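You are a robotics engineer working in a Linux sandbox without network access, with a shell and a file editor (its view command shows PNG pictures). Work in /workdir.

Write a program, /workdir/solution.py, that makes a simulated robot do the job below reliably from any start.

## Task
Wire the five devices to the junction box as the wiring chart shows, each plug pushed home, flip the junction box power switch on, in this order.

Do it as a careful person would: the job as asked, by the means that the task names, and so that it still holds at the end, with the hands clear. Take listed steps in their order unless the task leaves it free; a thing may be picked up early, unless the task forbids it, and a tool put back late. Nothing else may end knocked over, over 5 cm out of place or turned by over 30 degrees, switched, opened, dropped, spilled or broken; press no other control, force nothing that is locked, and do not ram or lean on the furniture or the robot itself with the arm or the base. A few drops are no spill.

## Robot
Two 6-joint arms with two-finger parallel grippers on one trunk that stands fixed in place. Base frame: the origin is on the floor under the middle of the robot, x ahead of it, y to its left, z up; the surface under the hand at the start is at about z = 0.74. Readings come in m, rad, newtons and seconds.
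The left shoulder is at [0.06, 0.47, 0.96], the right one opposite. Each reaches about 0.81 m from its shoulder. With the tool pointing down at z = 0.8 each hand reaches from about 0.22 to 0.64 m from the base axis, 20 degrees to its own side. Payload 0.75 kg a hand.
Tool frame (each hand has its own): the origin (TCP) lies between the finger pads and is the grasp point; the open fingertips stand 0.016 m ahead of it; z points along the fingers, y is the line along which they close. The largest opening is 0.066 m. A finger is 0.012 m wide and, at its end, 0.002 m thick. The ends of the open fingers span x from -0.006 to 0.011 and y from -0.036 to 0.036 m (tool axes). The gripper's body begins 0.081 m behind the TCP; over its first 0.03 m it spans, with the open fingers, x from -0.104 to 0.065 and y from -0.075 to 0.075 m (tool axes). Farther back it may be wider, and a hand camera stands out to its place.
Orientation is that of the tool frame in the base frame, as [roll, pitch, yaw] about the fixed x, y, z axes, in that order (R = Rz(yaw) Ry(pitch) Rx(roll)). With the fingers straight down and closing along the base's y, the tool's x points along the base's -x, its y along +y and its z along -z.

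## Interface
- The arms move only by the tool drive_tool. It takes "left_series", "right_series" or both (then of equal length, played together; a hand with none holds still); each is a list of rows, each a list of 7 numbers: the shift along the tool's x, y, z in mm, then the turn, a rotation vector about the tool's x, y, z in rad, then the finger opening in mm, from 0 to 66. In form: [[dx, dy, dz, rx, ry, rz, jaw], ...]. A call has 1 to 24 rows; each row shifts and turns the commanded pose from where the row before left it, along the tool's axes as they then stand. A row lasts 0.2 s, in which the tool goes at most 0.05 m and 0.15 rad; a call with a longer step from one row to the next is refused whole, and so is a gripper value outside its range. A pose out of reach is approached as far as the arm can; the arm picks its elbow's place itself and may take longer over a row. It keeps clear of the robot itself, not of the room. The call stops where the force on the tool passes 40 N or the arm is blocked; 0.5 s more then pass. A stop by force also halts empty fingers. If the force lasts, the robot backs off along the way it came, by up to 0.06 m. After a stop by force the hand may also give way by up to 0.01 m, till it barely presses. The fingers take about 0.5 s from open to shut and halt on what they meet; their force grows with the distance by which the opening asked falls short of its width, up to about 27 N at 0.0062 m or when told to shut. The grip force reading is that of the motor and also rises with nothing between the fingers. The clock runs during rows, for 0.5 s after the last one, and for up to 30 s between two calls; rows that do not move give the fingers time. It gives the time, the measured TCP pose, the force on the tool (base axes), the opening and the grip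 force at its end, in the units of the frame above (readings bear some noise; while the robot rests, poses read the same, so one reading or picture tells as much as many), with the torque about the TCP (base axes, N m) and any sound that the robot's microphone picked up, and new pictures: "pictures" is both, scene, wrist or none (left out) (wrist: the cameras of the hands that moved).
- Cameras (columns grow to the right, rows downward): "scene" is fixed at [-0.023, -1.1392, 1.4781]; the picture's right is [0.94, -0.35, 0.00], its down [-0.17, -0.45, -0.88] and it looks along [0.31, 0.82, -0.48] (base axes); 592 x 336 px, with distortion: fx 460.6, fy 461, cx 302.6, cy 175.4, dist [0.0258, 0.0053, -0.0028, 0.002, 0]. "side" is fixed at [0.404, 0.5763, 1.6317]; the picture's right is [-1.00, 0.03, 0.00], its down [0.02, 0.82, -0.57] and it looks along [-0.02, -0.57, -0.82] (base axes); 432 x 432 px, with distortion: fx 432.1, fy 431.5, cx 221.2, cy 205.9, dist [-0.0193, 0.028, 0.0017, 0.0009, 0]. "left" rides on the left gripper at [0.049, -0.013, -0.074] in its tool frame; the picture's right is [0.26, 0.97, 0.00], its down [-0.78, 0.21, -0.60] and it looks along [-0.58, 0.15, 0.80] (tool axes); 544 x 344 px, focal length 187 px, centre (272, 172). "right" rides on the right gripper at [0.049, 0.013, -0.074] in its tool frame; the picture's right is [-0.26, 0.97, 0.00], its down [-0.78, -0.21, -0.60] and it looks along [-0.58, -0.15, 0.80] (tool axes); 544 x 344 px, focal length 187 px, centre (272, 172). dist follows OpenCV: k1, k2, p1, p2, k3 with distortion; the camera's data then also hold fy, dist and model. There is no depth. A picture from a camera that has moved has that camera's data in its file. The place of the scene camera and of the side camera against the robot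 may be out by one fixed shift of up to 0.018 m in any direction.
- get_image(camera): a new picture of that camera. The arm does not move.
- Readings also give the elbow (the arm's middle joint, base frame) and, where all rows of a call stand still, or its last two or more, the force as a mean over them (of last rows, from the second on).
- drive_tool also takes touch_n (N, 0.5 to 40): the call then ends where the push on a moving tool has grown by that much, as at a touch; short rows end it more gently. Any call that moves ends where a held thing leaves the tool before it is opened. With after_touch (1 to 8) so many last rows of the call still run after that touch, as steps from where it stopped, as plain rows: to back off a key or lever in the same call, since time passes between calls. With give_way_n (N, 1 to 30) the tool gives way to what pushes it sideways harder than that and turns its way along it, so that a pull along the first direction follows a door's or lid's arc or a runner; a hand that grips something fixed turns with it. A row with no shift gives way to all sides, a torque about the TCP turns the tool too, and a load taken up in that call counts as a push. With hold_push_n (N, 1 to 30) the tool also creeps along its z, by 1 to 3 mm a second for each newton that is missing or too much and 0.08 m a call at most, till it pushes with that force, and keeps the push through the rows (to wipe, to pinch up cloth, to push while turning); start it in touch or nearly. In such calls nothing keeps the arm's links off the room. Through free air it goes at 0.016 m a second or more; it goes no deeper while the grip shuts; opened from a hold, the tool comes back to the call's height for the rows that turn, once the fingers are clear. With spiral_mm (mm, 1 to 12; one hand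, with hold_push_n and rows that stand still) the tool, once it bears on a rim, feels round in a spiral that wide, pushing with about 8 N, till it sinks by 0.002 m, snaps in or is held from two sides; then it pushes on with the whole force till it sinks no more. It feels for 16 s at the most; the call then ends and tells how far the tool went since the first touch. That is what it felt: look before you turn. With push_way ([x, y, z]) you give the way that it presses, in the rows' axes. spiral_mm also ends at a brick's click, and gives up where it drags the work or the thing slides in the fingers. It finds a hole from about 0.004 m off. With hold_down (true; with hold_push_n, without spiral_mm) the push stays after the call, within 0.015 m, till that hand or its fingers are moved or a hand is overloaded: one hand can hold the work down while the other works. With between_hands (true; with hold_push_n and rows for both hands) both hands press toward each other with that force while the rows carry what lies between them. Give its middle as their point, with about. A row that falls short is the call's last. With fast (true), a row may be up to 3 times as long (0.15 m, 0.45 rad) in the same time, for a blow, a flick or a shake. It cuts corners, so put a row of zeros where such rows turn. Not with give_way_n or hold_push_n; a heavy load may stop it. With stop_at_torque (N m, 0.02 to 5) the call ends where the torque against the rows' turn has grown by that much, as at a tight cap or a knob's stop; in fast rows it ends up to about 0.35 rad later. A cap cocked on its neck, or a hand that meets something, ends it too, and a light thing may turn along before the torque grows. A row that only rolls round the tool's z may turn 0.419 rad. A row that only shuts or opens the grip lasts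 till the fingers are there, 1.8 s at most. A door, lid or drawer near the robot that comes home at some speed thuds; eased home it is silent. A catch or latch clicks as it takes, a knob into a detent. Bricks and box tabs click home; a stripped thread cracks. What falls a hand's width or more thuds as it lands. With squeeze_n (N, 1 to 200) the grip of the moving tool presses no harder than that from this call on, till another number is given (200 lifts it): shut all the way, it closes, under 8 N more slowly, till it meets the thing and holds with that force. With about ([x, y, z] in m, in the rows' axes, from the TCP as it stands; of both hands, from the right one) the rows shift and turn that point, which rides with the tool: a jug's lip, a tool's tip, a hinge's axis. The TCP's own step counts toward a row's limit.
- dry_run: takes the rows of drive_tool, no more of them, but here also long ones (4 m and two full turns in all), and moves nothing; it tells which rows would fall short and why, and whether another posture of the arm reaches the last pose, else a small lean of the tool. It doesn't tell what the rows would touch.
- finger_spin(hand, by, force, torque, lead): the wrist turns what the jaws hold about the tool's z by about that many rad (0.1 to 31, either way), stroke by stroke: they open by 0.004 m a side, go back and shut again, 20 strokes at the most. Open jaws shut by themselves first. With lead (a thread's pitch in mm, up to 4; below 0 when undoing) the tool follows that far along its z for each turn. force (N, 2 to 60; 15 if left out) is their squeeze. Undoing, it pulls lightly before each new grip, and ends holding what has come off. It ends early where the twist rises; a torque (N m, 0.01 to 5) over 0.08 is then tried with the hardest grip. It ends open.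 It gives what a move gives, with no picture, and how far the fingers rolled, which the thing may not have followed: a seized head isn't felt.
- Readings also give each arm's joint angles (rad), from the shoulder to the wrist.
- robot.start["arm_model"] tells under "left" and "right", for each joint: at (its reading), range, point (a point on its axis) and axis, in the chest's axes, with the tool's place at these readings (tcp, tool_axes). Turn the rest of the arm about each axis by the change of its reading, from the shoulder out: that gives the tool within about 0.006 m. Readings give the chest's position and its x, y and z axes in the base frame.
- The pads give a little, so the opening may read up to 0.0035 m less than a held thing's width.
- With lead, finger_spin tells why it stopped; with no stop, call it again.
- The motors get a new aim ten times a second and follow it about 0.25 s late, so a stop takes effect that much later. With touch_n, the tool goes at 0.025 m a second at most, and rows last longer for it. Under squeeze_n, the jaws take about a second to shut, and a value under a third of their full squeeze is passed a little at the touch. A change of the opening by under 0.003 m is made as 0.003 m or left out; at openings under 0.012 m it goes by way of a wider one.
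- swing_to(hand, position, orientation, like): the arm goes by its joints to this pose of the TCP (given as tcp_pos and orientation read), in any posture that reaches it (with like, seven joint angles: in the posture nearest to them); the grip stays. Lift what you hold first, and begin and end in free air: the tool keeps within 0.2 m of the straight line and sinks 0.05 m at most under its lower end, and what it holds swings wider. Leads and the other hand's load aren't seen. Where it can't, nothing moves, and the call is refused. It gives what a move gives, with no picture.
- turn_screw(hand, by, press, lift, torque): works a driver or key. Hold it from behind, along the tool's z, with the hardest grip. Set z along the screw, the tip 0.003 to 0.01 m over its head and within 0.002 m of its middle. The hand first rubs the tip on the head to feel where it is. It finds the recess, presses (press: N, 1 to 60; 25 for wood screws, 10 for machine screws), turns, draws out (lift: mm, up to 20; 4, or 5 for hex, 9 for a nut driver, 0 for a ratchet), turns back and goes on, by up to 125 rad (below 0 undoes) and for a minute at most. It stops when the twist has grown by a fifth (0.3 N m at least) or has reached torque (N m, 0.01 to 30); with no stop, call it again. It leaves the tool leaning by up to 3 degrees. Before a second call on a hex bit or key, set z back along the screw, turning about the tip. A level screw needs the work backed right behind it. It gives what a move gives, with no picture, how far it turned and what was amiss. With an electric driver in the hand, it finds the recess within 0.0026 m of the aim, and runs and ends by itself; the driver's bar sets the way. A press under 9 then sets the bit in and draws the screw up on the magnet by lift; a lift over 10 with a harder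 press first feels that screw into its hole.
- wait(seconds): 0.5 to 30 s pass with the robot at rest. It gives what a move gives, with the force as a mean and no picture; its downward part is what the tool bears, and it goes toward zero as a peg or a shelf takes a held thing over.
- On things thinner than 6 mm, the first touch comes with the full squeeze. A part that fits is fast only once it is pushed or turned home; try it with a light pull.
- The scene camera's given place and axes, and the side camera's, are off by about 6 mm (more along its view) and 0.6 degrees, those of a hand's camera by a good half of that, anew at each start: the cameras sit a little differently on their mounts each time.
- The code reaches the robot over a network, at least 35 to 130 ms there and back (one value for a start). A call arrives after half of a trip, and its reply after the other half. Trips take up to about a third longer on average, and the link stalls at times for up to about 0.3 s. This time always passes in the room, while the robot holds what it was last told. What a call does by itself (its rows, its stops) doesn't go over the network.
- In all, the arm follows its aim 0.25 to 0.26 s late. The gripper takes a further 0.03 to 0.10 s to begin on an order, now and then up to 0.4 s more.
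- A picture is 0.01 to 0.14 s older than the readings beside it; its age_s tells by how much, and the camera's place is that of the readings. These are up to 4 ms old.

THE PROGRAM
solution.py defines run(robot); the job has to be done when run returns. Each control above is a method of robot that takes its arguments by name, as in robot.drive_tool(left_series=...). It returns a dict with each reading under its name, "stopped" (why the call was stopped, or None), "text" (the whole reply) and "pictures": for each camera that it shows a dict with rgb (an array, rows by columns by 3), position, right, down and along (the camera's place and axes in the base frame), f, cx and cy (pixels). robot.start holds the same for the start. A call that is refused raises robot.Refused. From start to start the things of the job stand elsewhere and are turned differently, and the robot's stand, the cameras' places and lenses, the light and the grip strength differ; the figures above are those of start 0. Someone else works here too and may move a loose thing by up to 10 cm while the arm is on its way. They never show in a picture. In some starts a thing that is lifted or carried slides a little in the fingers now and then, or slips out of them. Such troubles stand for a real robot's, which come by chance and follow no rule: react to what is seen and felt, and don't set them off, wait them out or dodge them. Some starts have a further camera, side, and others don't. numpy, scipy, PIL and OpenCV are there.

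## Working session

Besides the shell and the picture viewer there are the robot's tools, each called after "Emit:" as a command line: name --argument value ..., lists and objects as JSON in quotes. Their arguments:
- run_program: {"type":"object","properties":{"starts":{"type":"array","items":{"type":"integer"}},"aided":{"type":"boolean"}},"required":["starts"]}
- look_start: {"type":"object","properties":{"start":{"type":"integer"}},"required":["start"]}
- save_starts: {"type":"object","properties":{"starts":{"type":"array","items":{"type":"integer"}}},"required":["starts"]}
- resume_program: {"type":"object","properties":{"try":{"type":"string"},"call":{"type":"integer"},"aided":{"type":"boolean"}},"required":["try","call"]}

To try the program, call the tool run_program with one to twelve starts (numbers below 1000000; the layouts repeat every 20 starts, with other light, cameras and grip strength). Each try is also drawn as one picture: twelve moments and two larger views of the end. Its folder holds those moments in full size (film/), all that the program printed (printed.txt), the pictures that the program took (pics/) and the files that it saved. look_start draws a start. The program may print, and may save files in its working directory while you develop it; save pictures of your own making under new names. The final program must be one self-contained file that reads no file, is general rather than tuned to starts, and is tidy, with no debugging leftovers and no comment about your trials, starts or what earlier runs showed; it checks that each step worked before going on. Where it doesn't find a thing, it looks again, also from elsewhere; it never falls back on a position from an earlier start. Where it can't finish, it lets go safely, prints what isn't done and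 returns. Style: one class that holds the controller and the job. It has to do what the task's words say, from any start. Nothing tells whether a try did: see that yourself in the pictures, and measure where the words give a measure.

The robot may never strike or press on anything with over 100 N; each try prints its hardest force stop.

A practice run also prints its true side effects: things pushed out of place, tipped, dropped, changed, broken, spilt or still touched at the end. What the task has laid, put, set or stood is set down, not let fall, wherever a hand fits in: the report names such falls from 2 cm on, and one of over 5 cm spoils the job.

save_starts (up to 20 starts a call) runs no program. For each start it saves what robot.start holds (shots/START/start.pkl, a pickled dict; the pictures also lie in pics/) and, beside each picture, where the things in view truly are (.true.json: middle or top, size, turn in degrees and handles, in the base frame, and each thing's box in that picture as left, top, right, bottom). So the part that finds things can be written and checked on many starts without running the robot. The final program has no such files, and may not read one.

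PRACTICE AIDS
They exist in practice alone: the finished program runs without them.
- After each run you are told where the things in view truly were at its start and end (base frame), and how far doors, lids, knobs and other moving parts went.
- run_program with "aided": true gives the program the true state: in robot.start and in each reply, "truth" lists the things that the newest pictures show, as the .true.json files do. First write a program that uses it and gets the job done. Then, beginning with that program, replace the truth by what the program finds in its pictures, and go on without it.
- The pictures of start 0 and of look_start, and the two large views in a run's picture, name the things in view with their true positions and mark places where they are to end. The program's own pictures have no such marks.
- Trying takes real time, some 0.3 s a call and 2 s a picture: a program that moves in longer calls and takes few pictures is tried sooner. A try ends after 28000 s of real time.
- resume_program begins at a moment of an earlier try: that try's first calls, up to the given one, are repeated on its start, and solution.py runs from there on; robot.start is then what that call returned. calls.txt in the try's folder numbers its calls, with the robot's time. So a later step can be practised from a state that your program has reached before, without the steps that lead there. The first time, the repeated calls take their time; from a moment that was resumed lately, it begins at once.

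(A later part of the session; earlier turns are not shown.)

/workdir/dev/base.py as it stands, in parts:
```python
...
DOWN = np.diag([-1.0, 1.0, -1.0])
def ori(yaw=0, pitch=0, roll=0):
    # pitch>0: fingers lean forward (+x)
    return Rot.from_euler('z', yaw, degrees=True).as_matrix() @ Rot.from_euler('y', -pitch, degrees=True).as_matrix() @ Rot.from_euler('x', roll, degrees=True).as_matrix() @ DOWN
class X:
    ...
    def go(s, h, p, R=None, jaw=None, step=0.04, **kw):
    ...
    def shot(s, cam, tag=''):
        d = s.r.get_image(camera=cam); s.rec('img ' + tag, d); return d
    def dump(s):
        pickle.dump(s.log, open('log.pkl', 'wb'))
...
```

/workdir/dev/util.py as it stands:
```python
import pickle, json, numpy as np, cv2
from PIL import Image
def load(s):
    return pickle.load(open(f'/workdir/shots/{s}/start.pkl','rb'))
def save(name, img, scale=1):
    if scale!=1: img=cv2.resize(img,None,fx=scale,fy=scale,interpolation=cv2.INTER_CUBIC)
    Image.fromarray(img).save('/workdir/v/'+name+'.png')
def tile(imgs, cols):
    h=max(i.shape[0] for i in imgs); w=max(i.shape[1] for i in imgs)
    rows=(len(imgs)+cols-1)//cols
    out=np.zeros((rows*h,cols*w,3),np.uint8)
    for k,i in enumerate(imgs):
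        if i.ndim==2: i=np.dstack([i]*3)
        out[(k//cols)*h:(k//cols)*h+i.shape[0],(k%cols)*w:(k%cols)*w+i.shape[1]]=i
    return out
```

Emit:
run_program --starts '[0]' --aided true

```text
start 0: the program ran to its end; ended at 18 s after 25 calls; force stops 0; side effects: none; picture: runs/002_start0/film.png
truly, at the start (base frame, m): yellow lead middle [0.315, 0.275, 0.743]; yellow plug middle [0.381, 0.366, 0.747], turned -67.0 degrees; yellow plug middle [0.426, 0.26, 0.747], turned -67.0 degrees; black lead middle [0.304, -0.065, 0.745]; black plug middle [0.415, -0.05, 0.748], turned -113.0 degrees; black plug middle [0.375, -0.151, 0.748], turned -110.0 degrees; yellow lead middle [0.304, -0.424, 0.743]; yellow plug middle [0.399, -0.363, 0.747], turned -88.0 degrees; yellow plug middle [0.402, -0.479, 0.747], turned -88.0 degrees; black lead middle [0.239, 0.057, 0.744]; black plug middle [0.348, 0.089, 0.748], turned -106.0 degrees; black plug middle [0.317, -0.026, 0.749], turned -105.0 degrees; yellow lead middle [0.297, -0.05, 0.743]; yellow plug middle [0.382, 0.02, 0.747], turned -83.0 degrees; yellow plug middle [0.404, -0.095, 0.747], turned -84.0 degrees; junction box power switch middle [0.516, -0.09, 0.819], turned to -7.0 degrees (shut -7.0, open 7.0)
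truly, at the end (base frame, m): yellow lead middle [0.315, 0.275, 0.743]; yellow plug middle [0.381, 0.366, 0.747], turned -67.0 degrees; yellow plug middle [0.426, 0.26, 0.747], turned -67.0 degrees; black lead middle [0.304, -0.065, 0.745]; black plug middle [0.415, -0.05, 0.748], turned -113.0 degrees; black plug middle [0.375, -0.151, 0.748], turned -110.0 degrees; yellow lead middle [0.304, -0.424, 0.743]; yellow plug middle [0.399, -0.363, 0.747], turned -88.0 degrees; yellow plug middle [0.402, -0.479, 0.747], turned -88.0 degrees; black lead middle [0.239, 0.057, 0.744]; black plug middle [0.348, 0.089, 0.748], turned -106.0 degrees; black plug middle [0.317, -0.026, 0.749], turned -105.0 degrees; yellow lead middle [0.297, -0.05, 0.743]; yellow plug middle [0.382, 0.02, 0.747], turned -83.0 degrees; yellow plug middle [0.404, -0.095, 0.747], turned -84.0 degrees; junction box power switch middle [0.516, -0.09, 0.819], turned to -7.0 degrees (shut -7.0, open 7.0)
truly, parts that move: junction box power switch turns from -7 (shut) to 7 (open) degrees: -7 at the start, -7 to -7 on the way, -7 at the end
]
left_torque: [0.02, -0.01, -0.01]
left_finger_gap: 0.0659
left_grasp_force: 0.1
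left_joint angles: [0.492, -0.332, 0.0, 2.121, 0.012, 1.349, 0.483]
left_elbow: [0.0239, 0.49, 1.2628]
right_tcp_pos: [0.3575, -0.0715, 0.9173]
right_orientation: [-3.135, -0.005, -3.14]
right_wrist_force: [-1.9, -1.7, -0.7]
right_torque: [-0.04, 0.02, 0.02]
right_finger_gap: 0.0659
right_grasp_force: 0.0
right_joint angles: [0.929, 0.546, 0.0, 1.253, 0.002, 1.351, 0.927]
right_elbow: [0.1839, -0.3039, 1.185]
right joints allow a turn about the tool's z of: [2.094, -3.84]
chest position: [-0.0001, -0.0, 0.96]
chest axes: [[1.0, 0.0, 0.0], [0.0, 1.0, 0.0], [0.0, 0.0, 1.0]]
dict_keys(['stopped', 'text', 't', 'left_tcp_pos', 'left_orientation', 'left_wrist_force', 'left_torque', 'left_finger_gap', 'left_grasp_force', 'left_joint angles', 'left_elbow', 'right_tcp_pos', 'right_orientation', 'right_wrist_force', 'right_torque', 'right_finger_gap', 'right_grasp_force', 'right_joint angles', 'right_elbow', "right joints allow a turn about the tool's z of", 'chest position', 'chest axes', 'truth', 'pictures'])
taken
dict_keys(['stopped', 'text', 'taken', 'truth', 'pictures'])
right cmd [0.42 0.1  0.82] err mm [-26.1 -77.4  43.3] rot [-0.32  0.29 -0.09] F [-1.5, -2.1, 0.9] gap 0.0659 t 5.2 None
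right cmd [0.42 0.   0.82] err mm [-26.  -77.   34.8] rot [-0.49  0.52 -0.38] F [2.5, 3.0, -1.0] gap 0.0659 t 6.5 None
right cmd [ 0.42 -0.1   0.82] err mm [-26.7 -77.7  35.6] rot [-0.09  0.52 -0.21] F [1.9, 2.2, -0.8] gap 0.0659 t 7.7 None
right cmd [ 0.42 -0.2   0.82] err mm [-24.6 -73.1  35.8] rot [ 0.32  0.52 -0.21] F [2.8, 1.6, -0.2] gap 0.0659 t 8.9 None
right cmd [ 0.42 -0.3   0.82] err mm [-27.3 -74.5  39.4] rot [ 0.72  0.51 -0.21] F [2.2, 0.1, -0.9] gap 0.0659 t 10.1 None
right cmd [ 0.42 -0.07  0.85] err mm [-28.7 -79.1  40.1] rot [ 0.43  0.32 -0.02] F [-0.9, -1.7, 0.2] gap 0.0659 t 11.9 None
right cmd [0.42 0.1  0.79] err mm [-27.4 -80.6  43.5] rot [-0.03 -0.14 -0.22] F [-1.8, -2.8, 1.0] gap 0.0659 t 13.5 None
right cmd [0.42 0.   0.79] err mm [-30.7 -76.4  36.5] rot [-0.28  0.32  0.05] F [1.7, 2.1, -0.5] gap 0.0659 t 14.7 None
right cmd [ 0.42 -0.1   0.79] err mm [-30.2 -74.2  37.1] rot [0.13 0.21 0.17] F [1.4, 2.2, -1.6] gap 0.0659 t 15.9 None
right cmd [ 0.42 -0.2   0.79] err mm [-29.8 -74.1  38.7] rot [0.53 0.2  0.04] F [1.1, 0.9, -0.6] gap 0.0659 t 17.1 None
right cmd [ 0.42 -0.3   0.79] err mm [-28.8 -74.1  41.5] rot [ 1.02  0.14 -0.3 ] F [1.5, 0.2, -1.8] gap 0.0659 t 18.3 None
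```

```bash
cd /workdir; ls -R runs/002_start0 | head -80; head -c 2500 runs/002_start0/printed.txt; cat runs/002_start0/calls.txt | head -30
```

```text
runs/002_start0:
calls.txt
film
film.png
log.pkl
pics
printed.txt
solution.py

runs/002_start0/film:
00_0s.png
01_0s.png
02_5s.png
03_5s.png
04_5s.png
05_12s.png
06_12s.png
07_17s.png
08_17s.png
09_17s.png
10_18s.png
11_18s.png

runs/002_start0/pics:
000_left.json
000_left.png
000_right.json
000_right.png
000_scene.json
000_scene.png
000_side.json
000_side.png
003_right.json
003_right.png
006_right.json
006_right.png
008_right.json
008_right.png
010_right.json
010_right.png
012_right.json
012_right.png
014_right.json
014_right.png
017_right.json
017_right.png
019_right.json
019_right.png
021_right.json
021_right.png
023_right.json
023_right.png
026_right.json
026_right.png
028_right.json
028_right.png
/workdir/runs/002_start0 ['.link', 'solution.py', 'printed.txt', 'pics'] True
['Refused', 'start']
dict_keys(['stopped', 'text', 't', 'left_tcp_pos', 'left_orientation', 'left_wrist_force', 'left_torque', 'left_finger_gap', 'left_grasp_force', 'left_joint angles', 'left_elbow', 'right_tcp_pos', 'right_orientation', 'right_wrist_force', 'right_torque', 'right_finger_gap', 'right_grasp_force', 'right_joint angles', 'right_elbow', 'chest position', 'chest axes', 'truth', 'pictures', 'arm_model'])
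left cmd [0.28 0.35 1.  ] err mm [ 1.4 -1.6 -1.4] rot [-0.61  0.23 -0.2 ] F [2.1, -0.6, 1.2] gap 0.0659 t 1.9 None
right cmd [ 0.36 -0.07  0.92] err mm [-2.5 -1.5 -2.7] rot [-0.38  0.29  0.09] F [-1.9, -1.7, -0.7] gap 0.0659 t 3.7 None
t: 3.7
left_tcp_pos: [0.281, 0.3486, 0.9985]
left_orientation: [-3.129, -0.004, 3.136]
left_wrist_force: [1.2, -1.0, 0.9]
left_torque: [0.02, -0.01, -0.01]
left_finger_gap: 0.0659
left_grasp_force: 0.1
left_joint angles: [0.492, -0.332, 0.0, 2.121, 0.012, 1.349, 0.483]
left_elbow: [0.0239, 0.49, 1.2628]
right_tcp_pos: [0.3575, -0.0715, 0.9173]
right_orientation: [-3.135, -0.005, -3.14]
right_wrist_force: [-1.9, -1.7, -0.7]
right_torque: [-0.04, 0.02, 0.02]
right_finger_gap: 0.0659
right_grasp_force: 0.0
right_joint angles: [0.929, 0.546, 0.0, 1.253, 0.002, 1.351, 0.927]
right_elbow: [0.1839, -0.3039, 1.185]
right joints allow a turn about the tool's z of: [2.094, -3.84]
chest position: [-0.0001, -0.0, 0.96]
chest axes: [[1.0, 0.0, 0.0], [0.0, 1.0, 0.0], [0.0, 0.0, 1.0]]
dict_keys(['stopped', 'text', 't', 'left_tcp_pos', 'left_orientation', 'left_wrist_force', 'left_torque', 'left_finger_gap', 'left_grasp_force', 'left_joint angles', 'left_elbow', 'right_tcp_pos', 'right_orientation', 'right_wrist_force', 'right_torque', 'right_finger_gap', 'right_grasp_force', 'right_joint angles', 'right_elbow', "right joints allow a turn about the tool's z of", 'chest position', 'chest axes', 'truth', 'pictures'])
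taken
dict_keys(['stopped', 'text', 'taken', 'truth', 'pictures'])
right cmd [0.42 0.1  0.82] err mm [-26.1 -77.4  43.3] rot [-0.32  0.29 -0.09] F [-1.5, -2.1, 0.9] gap 0.0659 t 5.2 None
right cmd [0.42 0.   0.82] err mm [-26.  -77.   34.8] rot [-0.49  0.52 -0.38] F [2.5, 3.0, -1.0] gap 0.0659 t 6.5 None
right cmd [ 0.42 -0.1   0.82] err mm [-26.7 -77.7  35.6] rot [-0.09  0.52 -0.21] F [1.9, 2.2, -0.8] gap 0.0659 t 7.7 None
right cmd [ 0.42 -0.2   0.82] err mm [-24.6 -73.1  35.8] rot [ 0.32  0.52 -0.21] F [2.8, 1.6, -0.2] gap 0.0659 t 8.9 N1 1.9 s drive_tool
2 3.7 s drive_tool
3 3.7 s get_image
4 5.2 s drive_tool
5 5.2 s get_image
6 6.5 s drive_tool
7 6.5 s get_image
8 7.7 s drive_tool
9 7.7 s get_image
10 8.9 s drive_tool
11 8.9 s get_image
12 10.1 s drive_tool
13 10.1 s get_image
14 11.9 s drive_tool
15 12.0 s get_image
16 13.5 s drive_tool
17 13.6 s get_image
18 14.7 s drive_tool
19 14.8 s get_image
20 15.9 s drive_tool
21 16.0 s get_image
22 17.1 s drive_tool
23 17.1 s get_image
24 18.3 s drive_tool
25 18.3 s get_image
```

View /workdir/runs/002_start0/film.png

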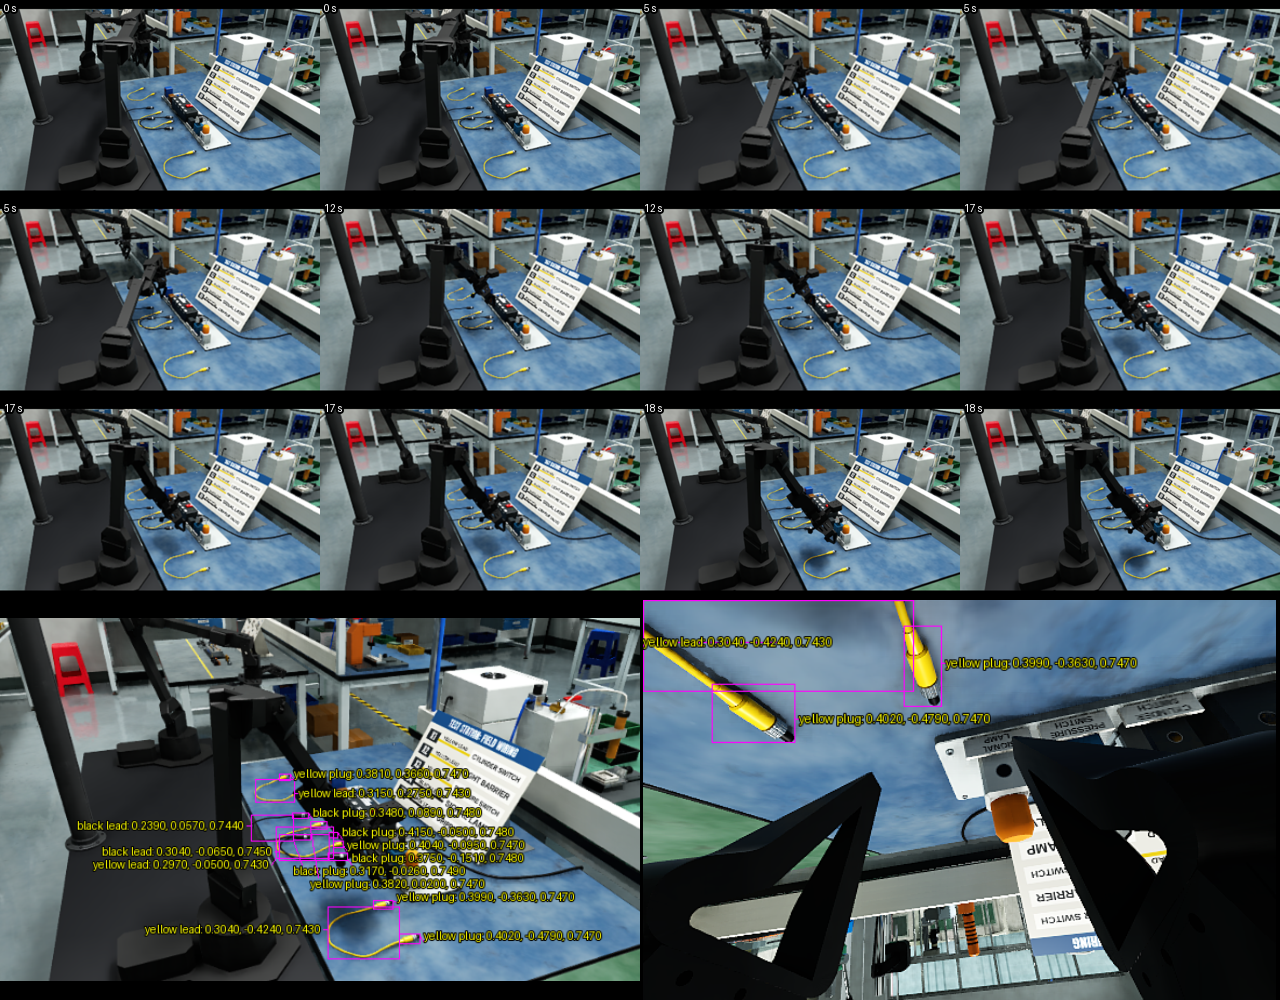

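```bash
cd /workdir/dev; cat >> util.py <<'EOF'
def runpics(run):
    log=pickle.load(open(f'/workdir/runs/{run}/log.pkl','rb'))
    out=[]
    for tag,d in log:
        for c,p in d.get('pictures',{}).items():
            p=dict(p); p['cam']=c; p['tag']=tag; p['truth']=d.get('truth'); out.append(p)
    return out
def up(img,s=2): return cv2.resize(img,None,fx=s,fy=s,interpolation=cv2.INTER_CUBIC)
def flip(img): return np.ascontiguousarray(img[::-1,::-1])
def gamma(img,g=0.6): return (255*(img/255.)**g).astype(np.uint8)
EOF
python3 -c "
from util import *
P=runpics('002_start0')
save('a',tile([up(gamma(flip(P[i]['rgb'])),1.7) for i in (7,8,9,10)],2))
"
```

```text
(no output)
```

View /workdir/v/a.png

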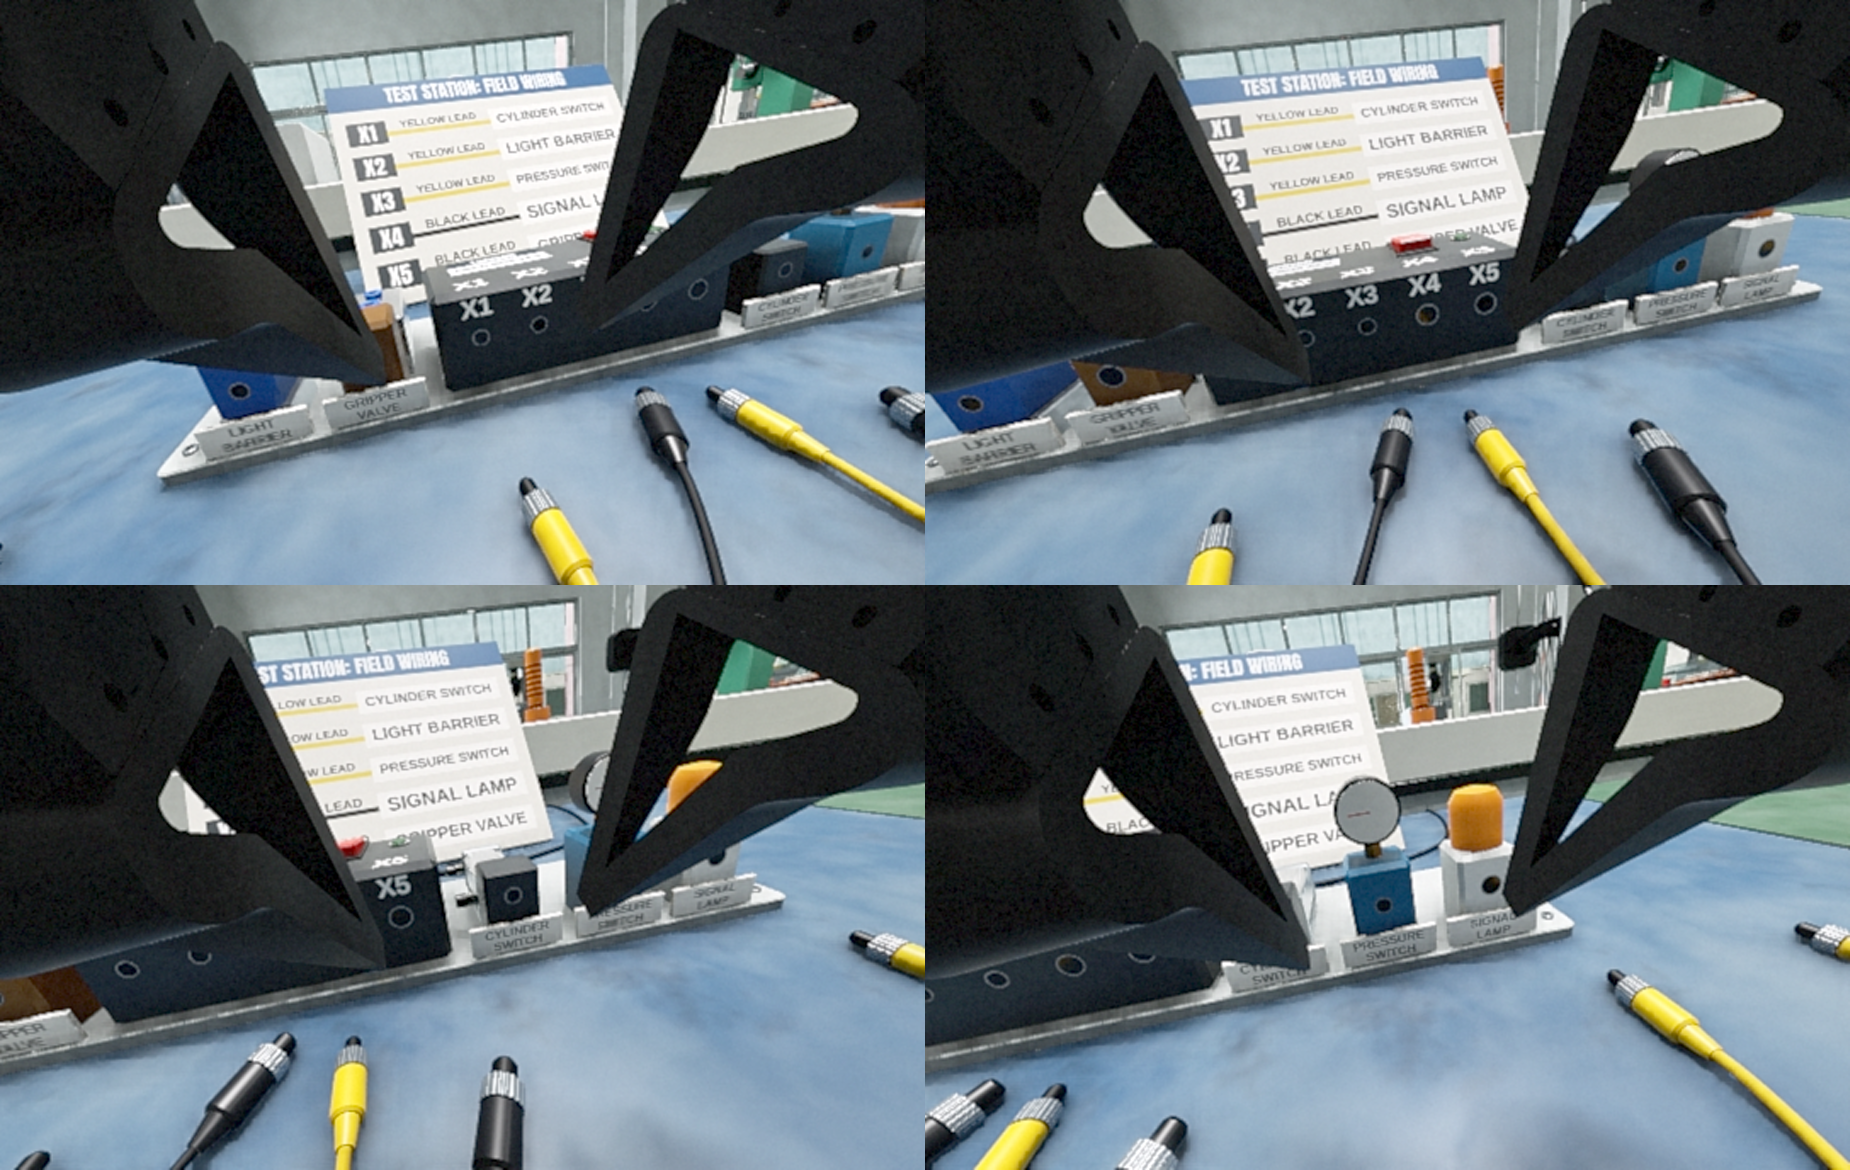

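```bash
cd /workdir; cat >> dev/base.py <<'EOF'
SH = {'left': np.array([0.06, 0.47, 0.96]), 'right': np.array([0.06, -0.47, 0.96])}
def reach(h, p, R): return np.linalg.norm(np.array(p) - 0.2 * R[:, 2] - SH[h])
def ori2(yaw=0, pitch=0, roll=0):
    return Rot.from_euler('z', yaw, degrees=True).as_matrix() @ Rot.from_euler('x', roll, degrees=True).as_matrix() @ Rot.from_euler('y', -pitch, degrees=True).as_matrix() @ DOWN
EOF
cat > dev/e2.py <<'EOF'
def run(robot):
    x = X(robot)
    rng = np.random.default_rng(0)
    x.go('left', [0.25, 0.42, 1.02], ori()); x.go('right', [0.25, -0.42, 1.02], ori())
    for h, sg in (('right', -1), ('left', 1)):
        poses = []
        for y in (0.3, 0.2, 0.1, 0.0, -0.1):
            for (px, pz, pitch) in ((0.42, 1.0, 0), (0.45, 0.90, 20), (0.44, 0.83, 40), (0.45, 0.80, 28)):
                for k in range(50):
                    R = ori2(rng.uniform(-20, 20), pitch + rng.uniform(-5, 5), rng.uniform(-12, 12) - sg * (10 if y < 0.05 else 0))
                    p = [px - (0.0 if y > 0.05 else 0.02), sg * y - 0.06, pz]
                    if reach(h, p, R) < 0.585:
                        poses.append((p, R)); break
        for p, R in poses:
            x.go(h, p, R); x.shot(h)
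        x.go(h, [0.25, sg * 0.42, 1.02], ori())
    x.shot('scene'); x.shot('side')
    x.dump()
EOF
cat dev/base.py dev/e2.py > solution.py
```

```text
(no output)
```

Emit:
run_program --starts '[0]' --aided true

```text
start 0: the program ran to its end; ended at 62 s after 74 calls; force stops 0; side effects: none; picture: runs/003_start0/film.png
truly, at the start (base frame, m): yellow lead middle [0.315, 0.275, 0.743]; yellow plug middle [0.381, 0.366, 0.747], turned -67.0 degrees; yellow plug middle [0.426, 0.26, 0.747], turned -67.0 degrees; black lead middle [0.304, -0.065, 0.745]; black plug middle [0.415, -0.05, 0.748], turned -113.0 degrees; black plug middle [0.375, -0.151, 0.748], turned -110.0 degrees; yellow lead middle [0.304, -0.424, 0.743]; yellow plug middle [0.399, -0.363, 0.747], turned -88.0 degrees; yellow plug middle [0.402, -0.479, 0.747], turned -88.0 degrees; black lead middle [0.239, 0.057, 0.744]; black plug middle [0.348, 0.089, 0.748], turned -106.0 degrees; black plug middle [0.317, -0.026, 0.749], turned -105.0 degrees; yellow lead middle [0.297, -0.05, 0.743]; yellow plug middle [0.382, 0.02, 0.747], turned -83.0 degrees; yellow plug middle [0.404, -0.095, 0.747], turned -84.0 degrees; junction box power switch middle [0.516, -0.09, 0.819], turned to -7.0 degrees (shut -7.0, open 7.0)
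truly, at the end (base frame, m): yellow lead middle [0.315, 0.275, 0.743]; yellow plug middle [0.381, 0.366, 0.747], turned -67.0 degrees; yellow plug middle [0.426, 0.26, 0.747], turned -67.0 degrees; black lead middle [0.304, -0.065, 0.745]; black plug middle [0.415, -0.05, 0.748], turned -113.0 degrees; black plug middle [0.375, -0.151, 0.748], turned -110.0 degrees; yellow lead middle [0.304, -0.424, 0.743]; yellow plug middle [0.399, -0.363, 0.747], turned -88.0 degrees; yellow plug middle [0.402, -0.479, 0.747], turned -88.0 degrees; black lead middle [0.239, 0.057, 0.744]; black plug middle [0.348, 0.089, 0.748], turned -106.0 degrees; black plug middle [0.317, -0.026, 0.749], turned -105.0 degrees; yellow lead middle [0.297, -0.05, 0.743]; yellow plug middle [0.382, 0.02, 0.747], turned -83.0 degrees; yellow plug middle [0.404, -0.095, 0.747], turned -84.0 degrees; junction box power switch middle [0.516, -0.09, 0.819], turned to -7.0 degrees (shut -7.0, open 7.0)
truly, parts that move: junction box power switch turns from -7 (shut) to 7 (open) degrees: -7 at the start, -7 to -7 on the way, -7 at the end
8 -0.52] F [1.0, 1.8, 1.1] gap 0.0659 t 27.5 None
right cmd [ 0.43 -0.06  0.8 ] err mm [-3.3 -0.4  0.4] rot [-0.31  0.42  0.21] F [-1.5, -2.6, 1.1] gap 0.0659 t 28.9 None
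right cmd [0.43 0.04 0.9 ] err mm [ 1.3 -2.   0.9] rot [ 0.07  0.43 -0.19] F [-2.9, -3.9, -0.7] gap 0.0659 t 30.3 None
right cmd [0.42 0.04 0.83] err mm [-0.9 -1.3  0.4] rot [-0.05  0.68  0.11] F [-2.2, -4.7, 1.5] gap 0.0659 t 32.1 None
right cmd [0.43 0.04 0.8 ] err mm [ -1.   -0.7 -10.8] rot [-1.2   0.67  0.06] F [1.1, 2.9, -1.9] gap 0.0659 t 33.5 None
right cmd [ 0.25 -0.42  1.02] err mm [-1.7  2.7 -5.8] rot [ 1.01  0.28 -0.21] F [1.0, 0.5, 0.3] gap 0.0659 t 36.9 None
left cmd [0.42 0.24 1.  ] err mm [-5.2  2.5  1.3] rot [-0.45  0.43  0.75] F [-1.9, 0.1, -1.6] gap 0.0659 t 38.8 None
left cmd [0.45 0.24 0.9 ] err mm [ 0.  -5.5  1.7] rot [-0.43  0.52 -0.14] F [0.7, 0.0, 0.8] gap 0.0659 t 40.2 None
left cmd [0.44 0.24 0.83] err mm [ 3.  -1.8  5.3] rot [-1.39 -0.02  0.57] F [0.3, 0.3, 1.3] gap 0.0659 t 41.8 None
left cmd [0.45 0.24 0.8 ] err mm [0.4 1.8 0.6] rot [-0.73  0.28  0.29] F [-0.5, 2.0, 0.3] gap 0.0659 t 43.0 None
left cmd [0.42 0.14 1.  ] err mm [-1.8 -1.4 -7.2] rot [ 0.47  0.83 -0.15] F [-1.3, 1.3, -1.7] gap 0.0659 t 44.8 None
left cmd [0.45 0.14 0.9 ] err mm [2.1 0.  6.5] rot [-1.08  0.05  0.82] F [0.1, 0.7, 0.8] gap 0.0659 t 46.4 None
left cmd [0.44 0.14 0.83] err mm [ 3.5 -0.9  7.5] rot [-1.05  0.13  0.6 ] F [1.1, -0.7, 0.9] gap 0.0659 t 48.0 None
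left cmd [0.45 0.14 0.8 ] err mm [-3.5 -1.1  2.5] rot [-0.41  0.14 -0.16] F [-1.3, 1.0, 0.5] gap 0.0659 t 49.1 None
left cmd [0.42 0.04 1.  ] err mm [-1.4 -0.5  0.9] rot [ 0.16  0.08 -0.15] F [-3.1, 3.3, -1.6] gap 0.0659 t 50.9 None
left cmd [0.45 0.04 0.9 ] err mm [ 3.6 -1.7  5.8] rot [-0.67  0.33  0.15] F [0.0, 0.8, -0.2] gap 0.0659 t 52.1 None
left cmd [0.44 0.04 0.83] err mm [ 0.9 -3.9  3.5] rot [-1.05  0.47  0.12] F [0.8, -0.3, 1.5] gap 0.0659 t 53.5 None
left cmd [0.45 0.04 0.8 ] err mm [-0.8 -0.1 -9.9] rot [0.86 0.75 0.27] F [2.4, -2.4, -0.6] gap 0.0659 t 54.9 None
left cmd [ 0.43 -0.06  0.9 ] err mm [ 2.   3.5 -2.6] rot [0.11 0.03 0.01] F [-2.6, 3.7, 0.0] gap 0.0659 t 56.3 None
left cmd [ 0.42 -0.06  0.83] err mm [ 0.7  2.1 -0.9] rot [0.04 0.33 0.19] F [-2.1, 3.9, 1.2] gap 0.0659 t 57.6 None
left cmd [ 0.43 -0.06  0.8 ] err mm [ -0.5   1.8 -12.5] rot [1.26 0.37 0.36] F [2.2, -3.8, -1.4] gap 0.0659 t 58.8 None
left cmd [0.25 0.42 1.02] err mm [ 1.5 -1.7 -3.6] rot [-0.78  0.57  0.21] F [0.4, -0.6, -1.0] gap 0.0659 t 62.2 None
```

```bash
cd /workdir/dev; python3 -c "
from util import *
P=runpics('003_start0')
print(len(P))
ims=[]
for i,p in enumerate(P[:-2]):
    im=gamma(flip(p['rgb']),0.7); cv2.putText(im,str(i),(5,30),0,1,(255,0,0),2); ims.append(im)
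save('a',tile([ims[i] for i in (0,1,2,3,8,9,10,11,18,19,20,21,26,27,28,29)],4),0.85)
"
```

```text
36
```

View /workdir/v/a.png

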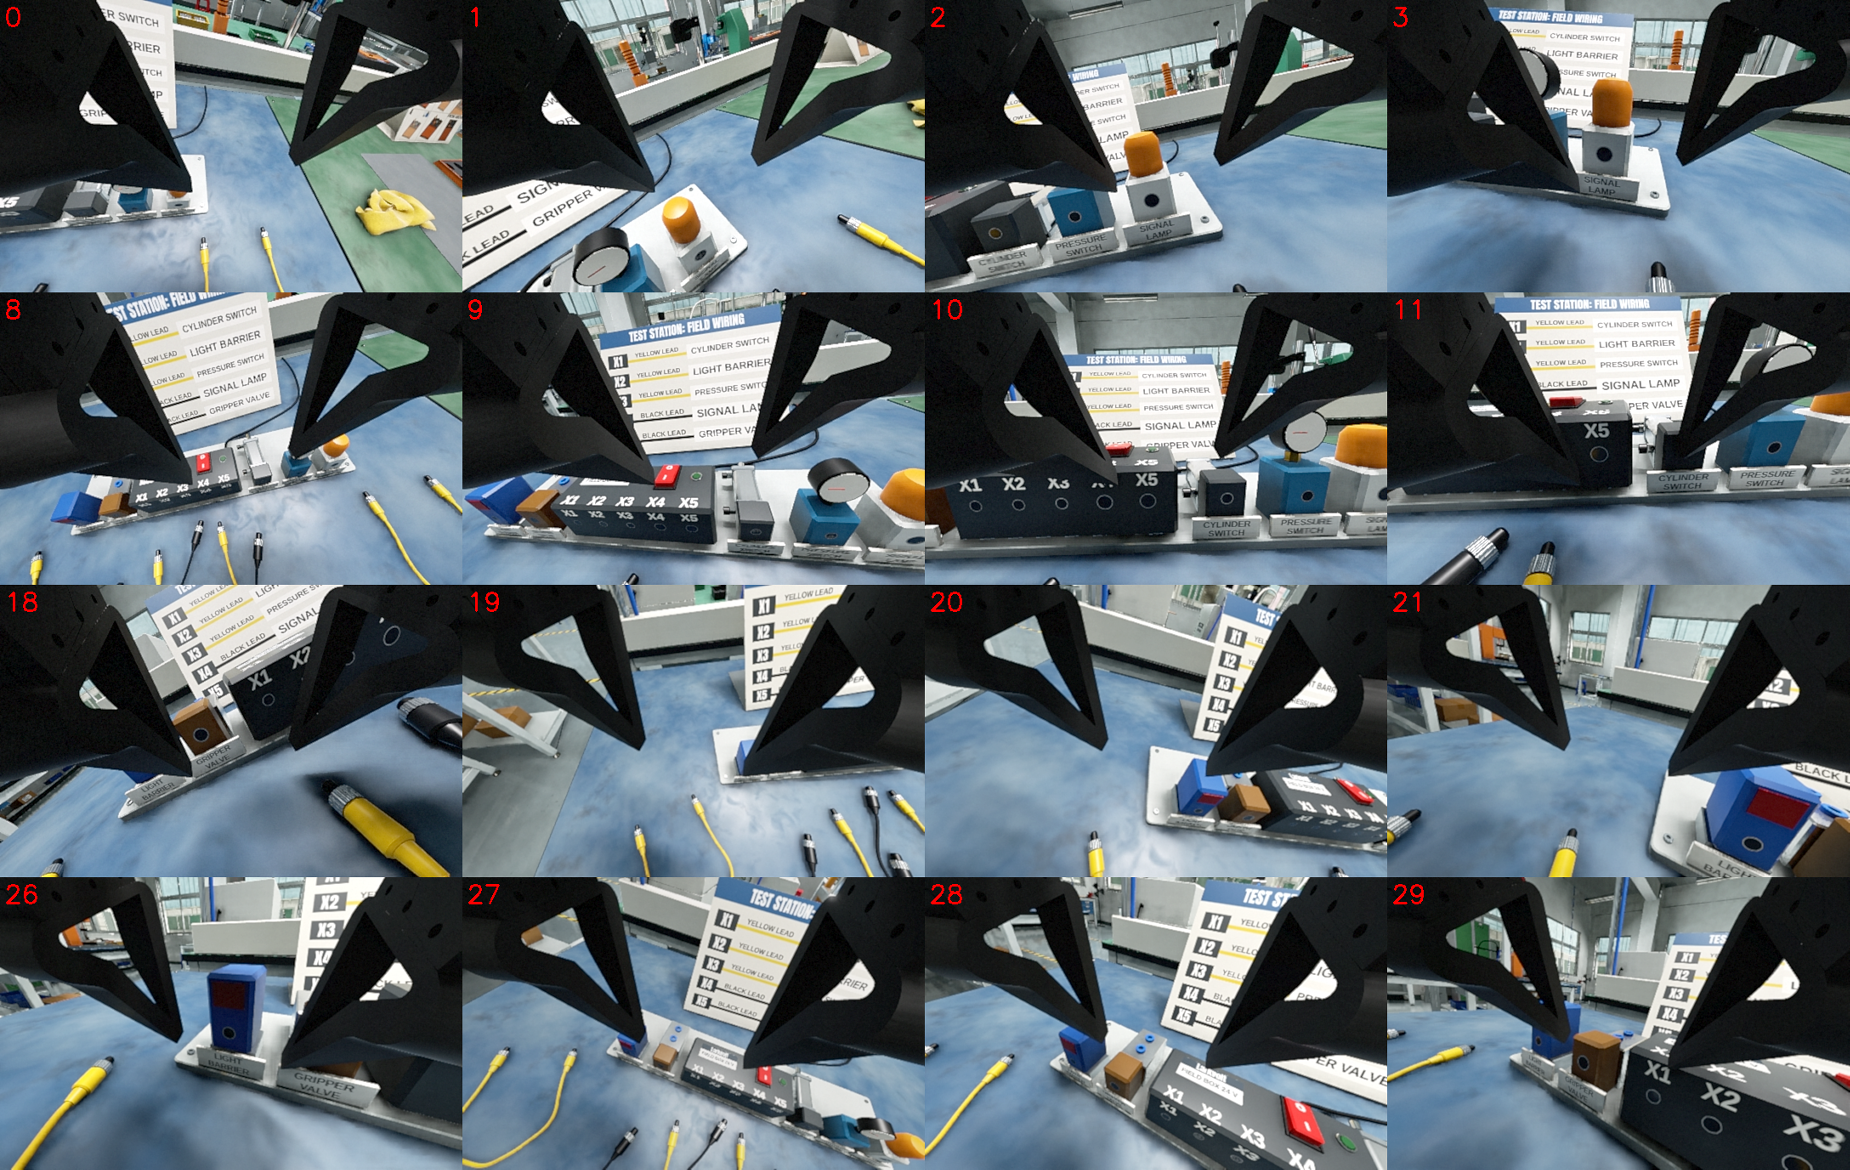

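```bash
cd /workdir/dev; cat > ba.py <<'EOF'
from util import *
from scipy.spatial.transform import Rotation as Rot
from scipy.optimize import least_squares
from scipy.sparse import lil_matrix
P=[p for p in runpics('003_start0')+runpics('002_start0') if p['cam'] in('left','right')]
masks={}
for c in('left','right'):
    st=np.array([p['rgb'].max(2) for p in P if p['cam']==c])
    m=(np.percentile(st,85,axis=0)<60).astype(np.uint8)
    masks[c]=255*(1-cv2.dilate(m,np.ones((9,9),np.uint8)))
sift=cv2.SIFT_create(contrastThreshold=0.015)
K=[];D=[]
for p in P:
    g=cv2.cvtColor(gamma(p['rgb'],0.7),cv2.COLOR_RGB2GRAY)
    k,d=sift.detectAndCompute(up(g,2),cv2.resize(masks[p['cam']],None,fx=2,fy=2,interpolation=0))
    xy=np.array([q.pt for q in k]); xy=(xy-0.25+0.5)/2-0.5
    d=np.sqrt(d/d.sum(1,keepdims=True))
    K.append(xy);D.append(d)
def camR(p):
    R=np.array([p['right'],p['down'],p['along']]).T
    u,_,v=np.linalg.svd(R); return u@v
Rs=[camR(p) for p in P]; Cs=[np.array(p['position']) for p in P]
f=P[0]['f']; c0=np.array([272-.5,172-.5])
Km=np.array([[f,0,c0[0]],[0,f,c0[1]],[0,0,1]])
par={}
def find(a):
    while par.setdefault(a,a)!=a: a=par[a]
    return a
bf=cv2.BFMatcher()
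for i in range(len(P)):
    for j in range(i):
        if np.linalg.norm(Cs[i]-Cs[j])>0.35: continue
        m=[a for a,b in bf.knnMatch(D[i],D[j],k=2) if a.distance<0.8*b.distance]
        if len(m)<15: continue
        a=K[i][[x.queryIdx for x in m]]; b=K[j][[x.trainIdx for x in m]]
        ra=(np.c_[(a-c0)/f,np.ones(len(a))])@Rs[i].T; rb=(np.c_[(b-c0)/f,np.ones(len(a))])@Rs[j].T
        ra/=np.linalg.norm(ra,axis=1)[:,None]; rb/=np.linalg.norm(rb,axis=1)[:,None]
        t=Cs[j]-Cs[i]; n=np.cross(t,ra); n/=np.linalg.norm(n,axis=1)[:,None]
        ok=np.abs((n*rb).sum(1))<0.12
        if ok.sum()<15: continue
        E,inl=cv2.findEssentialMat(a[ok],b[ok],Km,cv2.RANSAC,0.999,0.7)
        if inl is None or inl.sum()<15: continue
        for x,v in zip([x for x,o in zip(m,ok) if o],inl.ravel()):
            if v: par[find((i,x.queryIdx))]=find((j,x.trainIdx))
tr={}
for a in list(par): tr.setdefault(find(a),[]).append(a)
tracks=[t for t in tr.values() if len(t)>=3 and len(set(i for i,_ in t))==len(t)]
print(len(tracks))
pickle.dump((P,K,tracks,Rs,Cs,masks),open('ba_in.pkl','wb'))
EOF
time python3 ba.py
cat > ba2.py <<'EOF'
from util import *
from scipy.spatial.transform import Rotation as Rot
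import scipy.sparse as sp, scipy.sparse.linalg as spl
np.set_printoptions(precision=4,suppress=True,linewidth=150)
P,K,tracks,Rs0,Cs0,masks=pickle.load(open('ba_in.pkl','rb'))
f=P[0]['f']; c0=np.array([271.5,171.5])
Rs=np.array(Rs0); Cs=np.array(Cs0); Rs0=Rs.copy(); Cs0=Cs.copy()
def tri(t):
    A=1e-4*np.eye(3);b=1e-4*np.array([1.5,0,0.8])
    for i,k in t:
        r=Rs[i]@np.r_[(K[i][k]-c0)/f,1]; r/=np.linalg.norm(r); M=np.eye(3)-np.outer(r,r); A+=M;b+=M@Cs[i]
    return np.linalg.solve(A,b)
def skew(v):
    S=np.zeros(v.shape[:-1]+(3,3)); S[...,0,1]=-v[...,2];S[...,0,2]=v[...,1];S[...,1,0]=v[...,2];S[...,1,2]=-v[...,0];S[...,2,0]=-v[...,1];S[...,2,1]=v[...,0]; return S
n=len(P)
for outer,(thr,sc) in enumerate([(25,5),(12,2),(5,1),(2,.5),(1.5,.4),(1.5,.3)]):
    X=[];T=[]
    for t in tracks:
        x=tri(t); ok=True
        for i,k in t:
            q=Rs[i].T@(x-Cs[i])
            if q[2]<0.03 or np.linalg.norm(q[:2]/q[2]*f+c0-K[i][k])>thr: ok=False
        if ok: X.append(x);T.append(t)
    X=np.array(X); ci=np.array([i for t in T for i,k in t]); pi=np.array([j for j,t in enumerate(T) for _ in t]); uv=np.array([K[i][k] for t in T for i,k in t])
    for it in range(8):
        d=X[pi]-Cs[ci]; q=np.einsum('nji,nj->ni',Rs[ci],d); r=q[:,:2]/q[:,2:]*f+c0-uv
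        Jq=np.zeros((len(q),2,3)); Jq[:,0,0]=Jq[:,1,1]=f/q[:,2]; Jq[:,:,2]=-f*q[:,:2]/q[:,2:]**2
        Jx=Jq@Rs[ci].transpose(0,2,1); Jc=np.concatenate([-Jx,Jx@skew(d)],2)
        w=1/np.sqrt(1+(r**2).sum(1)/sc**2)/sc
        N=len(q); rows=np.arange(2*N).reshape(N,2,1)
        data=np.concatenate([Jc,Jx,(q[:,:2]/q[:,2:])[:,:,None]*(outer>3)],2)*w[:,None,None]
        cols=np.concatenate([ci[:,None]*6+np.arange(6),6*n+pi[:,None]*3+np.arange(3),np.full((N,1),6*n+3*len(X))],1)[:,None,:]+0*rows
        J=sp.csr_matrix((data.ravel(),((rows+0*cols).ravel(),cols.ravel())),shape=(2*N,6*n+3*len(X)+1))
        pw=np.r_[np.tile(np.r_[[1/0.006**2]*3,[1/0.05**2]*3],n),np.full(3*len(X),1.0),1e-2]
        pr=np.r_[np.c_[Cs-Cs0,Rot.from_matrix(Rs@Rs0.transpose(0,2,1)).as_rotvec()].ravel(),np.zeros(3*len(X)+1)]
        dx=spl.spsolve((J.T@J+sp.diags(pw)).tocsc(),-J.T@(r*w[:,None]).ravel()-pw*pr)
        dc=dx[:6*n].reshape(n,6); Cs+=dc[:,:3]; Rs=Rot.from_rotvec(dc[:,3:]).as_matrix()@Rs; X+=dx[6*n:-1].reshape(-1,3); f+=dx[-1]
    print(len(X),N,np.median(np.linalg.norm(r,axis=1)),f)
for i in range(n): print(i,P[i]['cam'],(ci==i).sum(),Cs0[i],np.round((Cs[i]-Cs0[i])*1000,1),np.round(np.degrees(Rot.from_matrix(Rs[i]@Rs0[i].T).as_rotvec()),2))
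pickle.dump((Rs,Cs,X,f),open('ba_out.pkl','wb'))
EOF
time python3 ba2.py
```

```text
2387
1792 8323 0.30032922871576795 186.6
1843 9057 0.22030929527404894 186.6
1772 8739 0.19821647836943632 186.6
1680 8330 0.16993688151945135 186.6
1623 8078 0.1594538169723784 186.75193465757906
1620 8069 0.14915196510262776 186.73664237219842
0 right 43 [ 0.3693 -0.3361  1.0695] [ 4.2 -4.9 -1.1] [-4.16 -2.35  0.51]
1 right 67 [ 0.3821 -0.327   0.9507] [ 3.1 -2.   2.1] [-2.7  -1.25  2.62]
2 right 116 [ 0.3568 -0.3518  0.8546] [-7.1  2.6  0.9] [-0.61  0.89  4.33]
3 right 151 [ 0.3668 -0.3637  0.8343] [-5.6  1.6 -1.4] [-0.61  0.2   4.5 ]
4 right 185 [ 0.3748 -0.2678  1.0752] [ 2.4 -2.5 -0.8] [-4.15 -2.02 -0.01]
5 right 108 [ 0.3822 -0.2295  0.9522] [3.1 0.4 1.4] [-2.04 -2.22  2.39]
6 right 204 [ 0.3615 -0.2262  0.8595] [-1.1  6.   0.9] [-0.26 -1.63  4.08]
7 right 170 [ 0.3762 -0.2245  0.8463] [-2.4  3.7  0.8] [-0.86 -1.34  3.87]
8 right 259 [ 0.3699 -0.166   1.074 ] [ 2.1  0.4 -2.5] [-3.53 -2.53 -0.31]
9 right 243 [ 0.3802 -0.1732  0.9563] [-2.7  1.1  0.6] [-2.   -1.98  1.79]
10 right 272 [ 0.3561 -0.1511  0.861 ] [-5.8  7.3  0.9] [-0.11 -1.64  3.86]
11 right 309 [ 0.3675 -0.1556  0.8424] [-5.1  4.6 -0.8] [-0.66 -1.82  3.43]
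12 right 340 [ 0.3456 -0.0708  1.0605] [ 0.6  2.3 -0.8] [-2.61 -2.57 -0.15]
13 right 386 [ 0.3628 -0.0469  0.956 ] [-1.1  4.2  1.1] [-1.18 -3.01  1.34]
14 right 314 [ 0.3382 -0.0543  0.8643] [-9.   7.6  3.1] [ 0.07 -1.73  3.26]
15 right 178 [ 0.3532 -0.0786  0.8485] [-9.   3.8 -0.3] [-0.95 -1.7   2.82]
16 right 221 [0.3612 0.0221 0.9545] [-4.9  5.7 -0.6] [-1.2  -3.06  0.16]
17 right 177 [0.3381 0.0688 0.8547] [-5.3  9.   4.1] [ 0.18 -3.63  1.83]
18 right 184 [0.3509 0.0333 0.8331] [-10.9   6.7   1. ] [-0.47 -2.14  2.53]
19 left 40 [0.3633 0.2379 1.0745] [ 4.8 -5.1  3.1] [ 0.14  2.59 -1.32]
20 left 61 [0.3817 0.248  0.9582] [ 4.9 -4.4  0.6] [ 0.57  2.09 -1.04]
21 left 58 [0.3632 0.2145 0.8682] [ 6.  -2.1 -1.7] [1.98 1.67 0.49]
22 left 46 [0.3808 0.2028 0.8416] [ 4.3 -3.1 -1.9] [1.74 2.44 0.04]
23 left 108 [0.3669 0.1271 1.066 ] [ 5.9 -6.2  2.5] [ 0.56  2.37 -1.59]
24 left 97 [0.3818 0.1393 0.9619] [ 4.7 -4.8  1.4] [ 0.95  2.46 -0.65]
25 left 133 [0.3603 0.1225 0.8653] [ 6.9 -3.8 -1.5] [2.06 1.46 0.82]
26 left 98 [0.373  0.1136 0.8469] [ 4.4 -4.6 -1.6] [ 1.83  2.31 -0.02]
27 left 135 [0.3651 0.0341 1.0731] [ 6.8 -6.5  2.9] [ 0.81  2.23 -1.85]
28 left 158 [0.3882 0.0147 0.961 ] [ 6.  -7.4  1.9] [ 1.26  2.85 -1.02]
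29 left 88 [ 0.3649 -0.0041  0.8567] [ 5.4 -6.2 -1.9] [2.09 2.63 0.48]
30 left 122 [0.3689 0.0378 0.8305] [ 5.9 -5.6 -2.3] [2.1  1.64 0.21]
31 left 242 [ 0.3589 -0.0608  0.9491] [ 6.5 -7.9  0. ] [ 1.75  2.12 -0.82]
32 left 217 [ 0.338  -0.0743  0.8581] [ 5.4 -7.3 -1.5] [2.19 2.21 0.15]
33 left 127 [ 0.3521 -0.0615  0.8334] [ 5.5 -7.4 -1.8] [ 2.    1.91 -0.32]
34 right 221 [ 0.3092 -0.0582  0.9912] [-0.3  2.2 -2.5] [-2.08 -3.48  0.48]
35 right 153 [0.3452 0.0361 0.9373] [-3.   5.4 -4.9] [-1.91 -3.57 -1.43]
36 right 201 [ 0.3456 -0.0634  0.9287] [-1.1  2.6 -4. ] [-2.28 -3.21  0.96]
37 right 119 [ 0.3448 -0.1648  0.9297] [-0.2 -0.5 -3.3] [-2.63 -2.59  1.78]
38 right 93 [ 0.347  -0.2607  0.9304] [ 0.6 -3.2 -2.5] [-3.13 -1.94  2.14]
39 right 42 [ 0.3445 -0.3624  0.9336] [ 1.4 -6.3 -1.4] [-3.63 -1.14  2.31]
40 right 324 [ 0.3121 -0.1365  0.93  ] [-2.4  4.1  3.1] [-0.45 -2.47  2.84]
41 right 283 [0.3133 0.0332 0.8733] [-5.9  7.2  1.6] [-0.07 -3.25  1.92]
42 right 378 [ 0.3099 -0.0637  0.8664] [-5.6  6.3  1.7] [-0.11 -2.49  2.98]
43 right 304 [ 0.3103 -0.1616  0.867 ] [-4.8  4.7  1.4] [-0.25 -1.75  3.55]
44 right 198 [ 0.3105 -0.2617  0.8689] [-4.4  2.6  1.6] [-0.49 -1.02  3.95]
45 right 96 [ 0.3118 -0.3614  0.8715] [-3.4 -0.1  2.2] [-0.86 -0.33  4.13]
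real	0m59.793s
user	1m27.538s
sys	0m2.172s

real	2m8.:00s
user	2m5.333s
sys	0m3.789s
```

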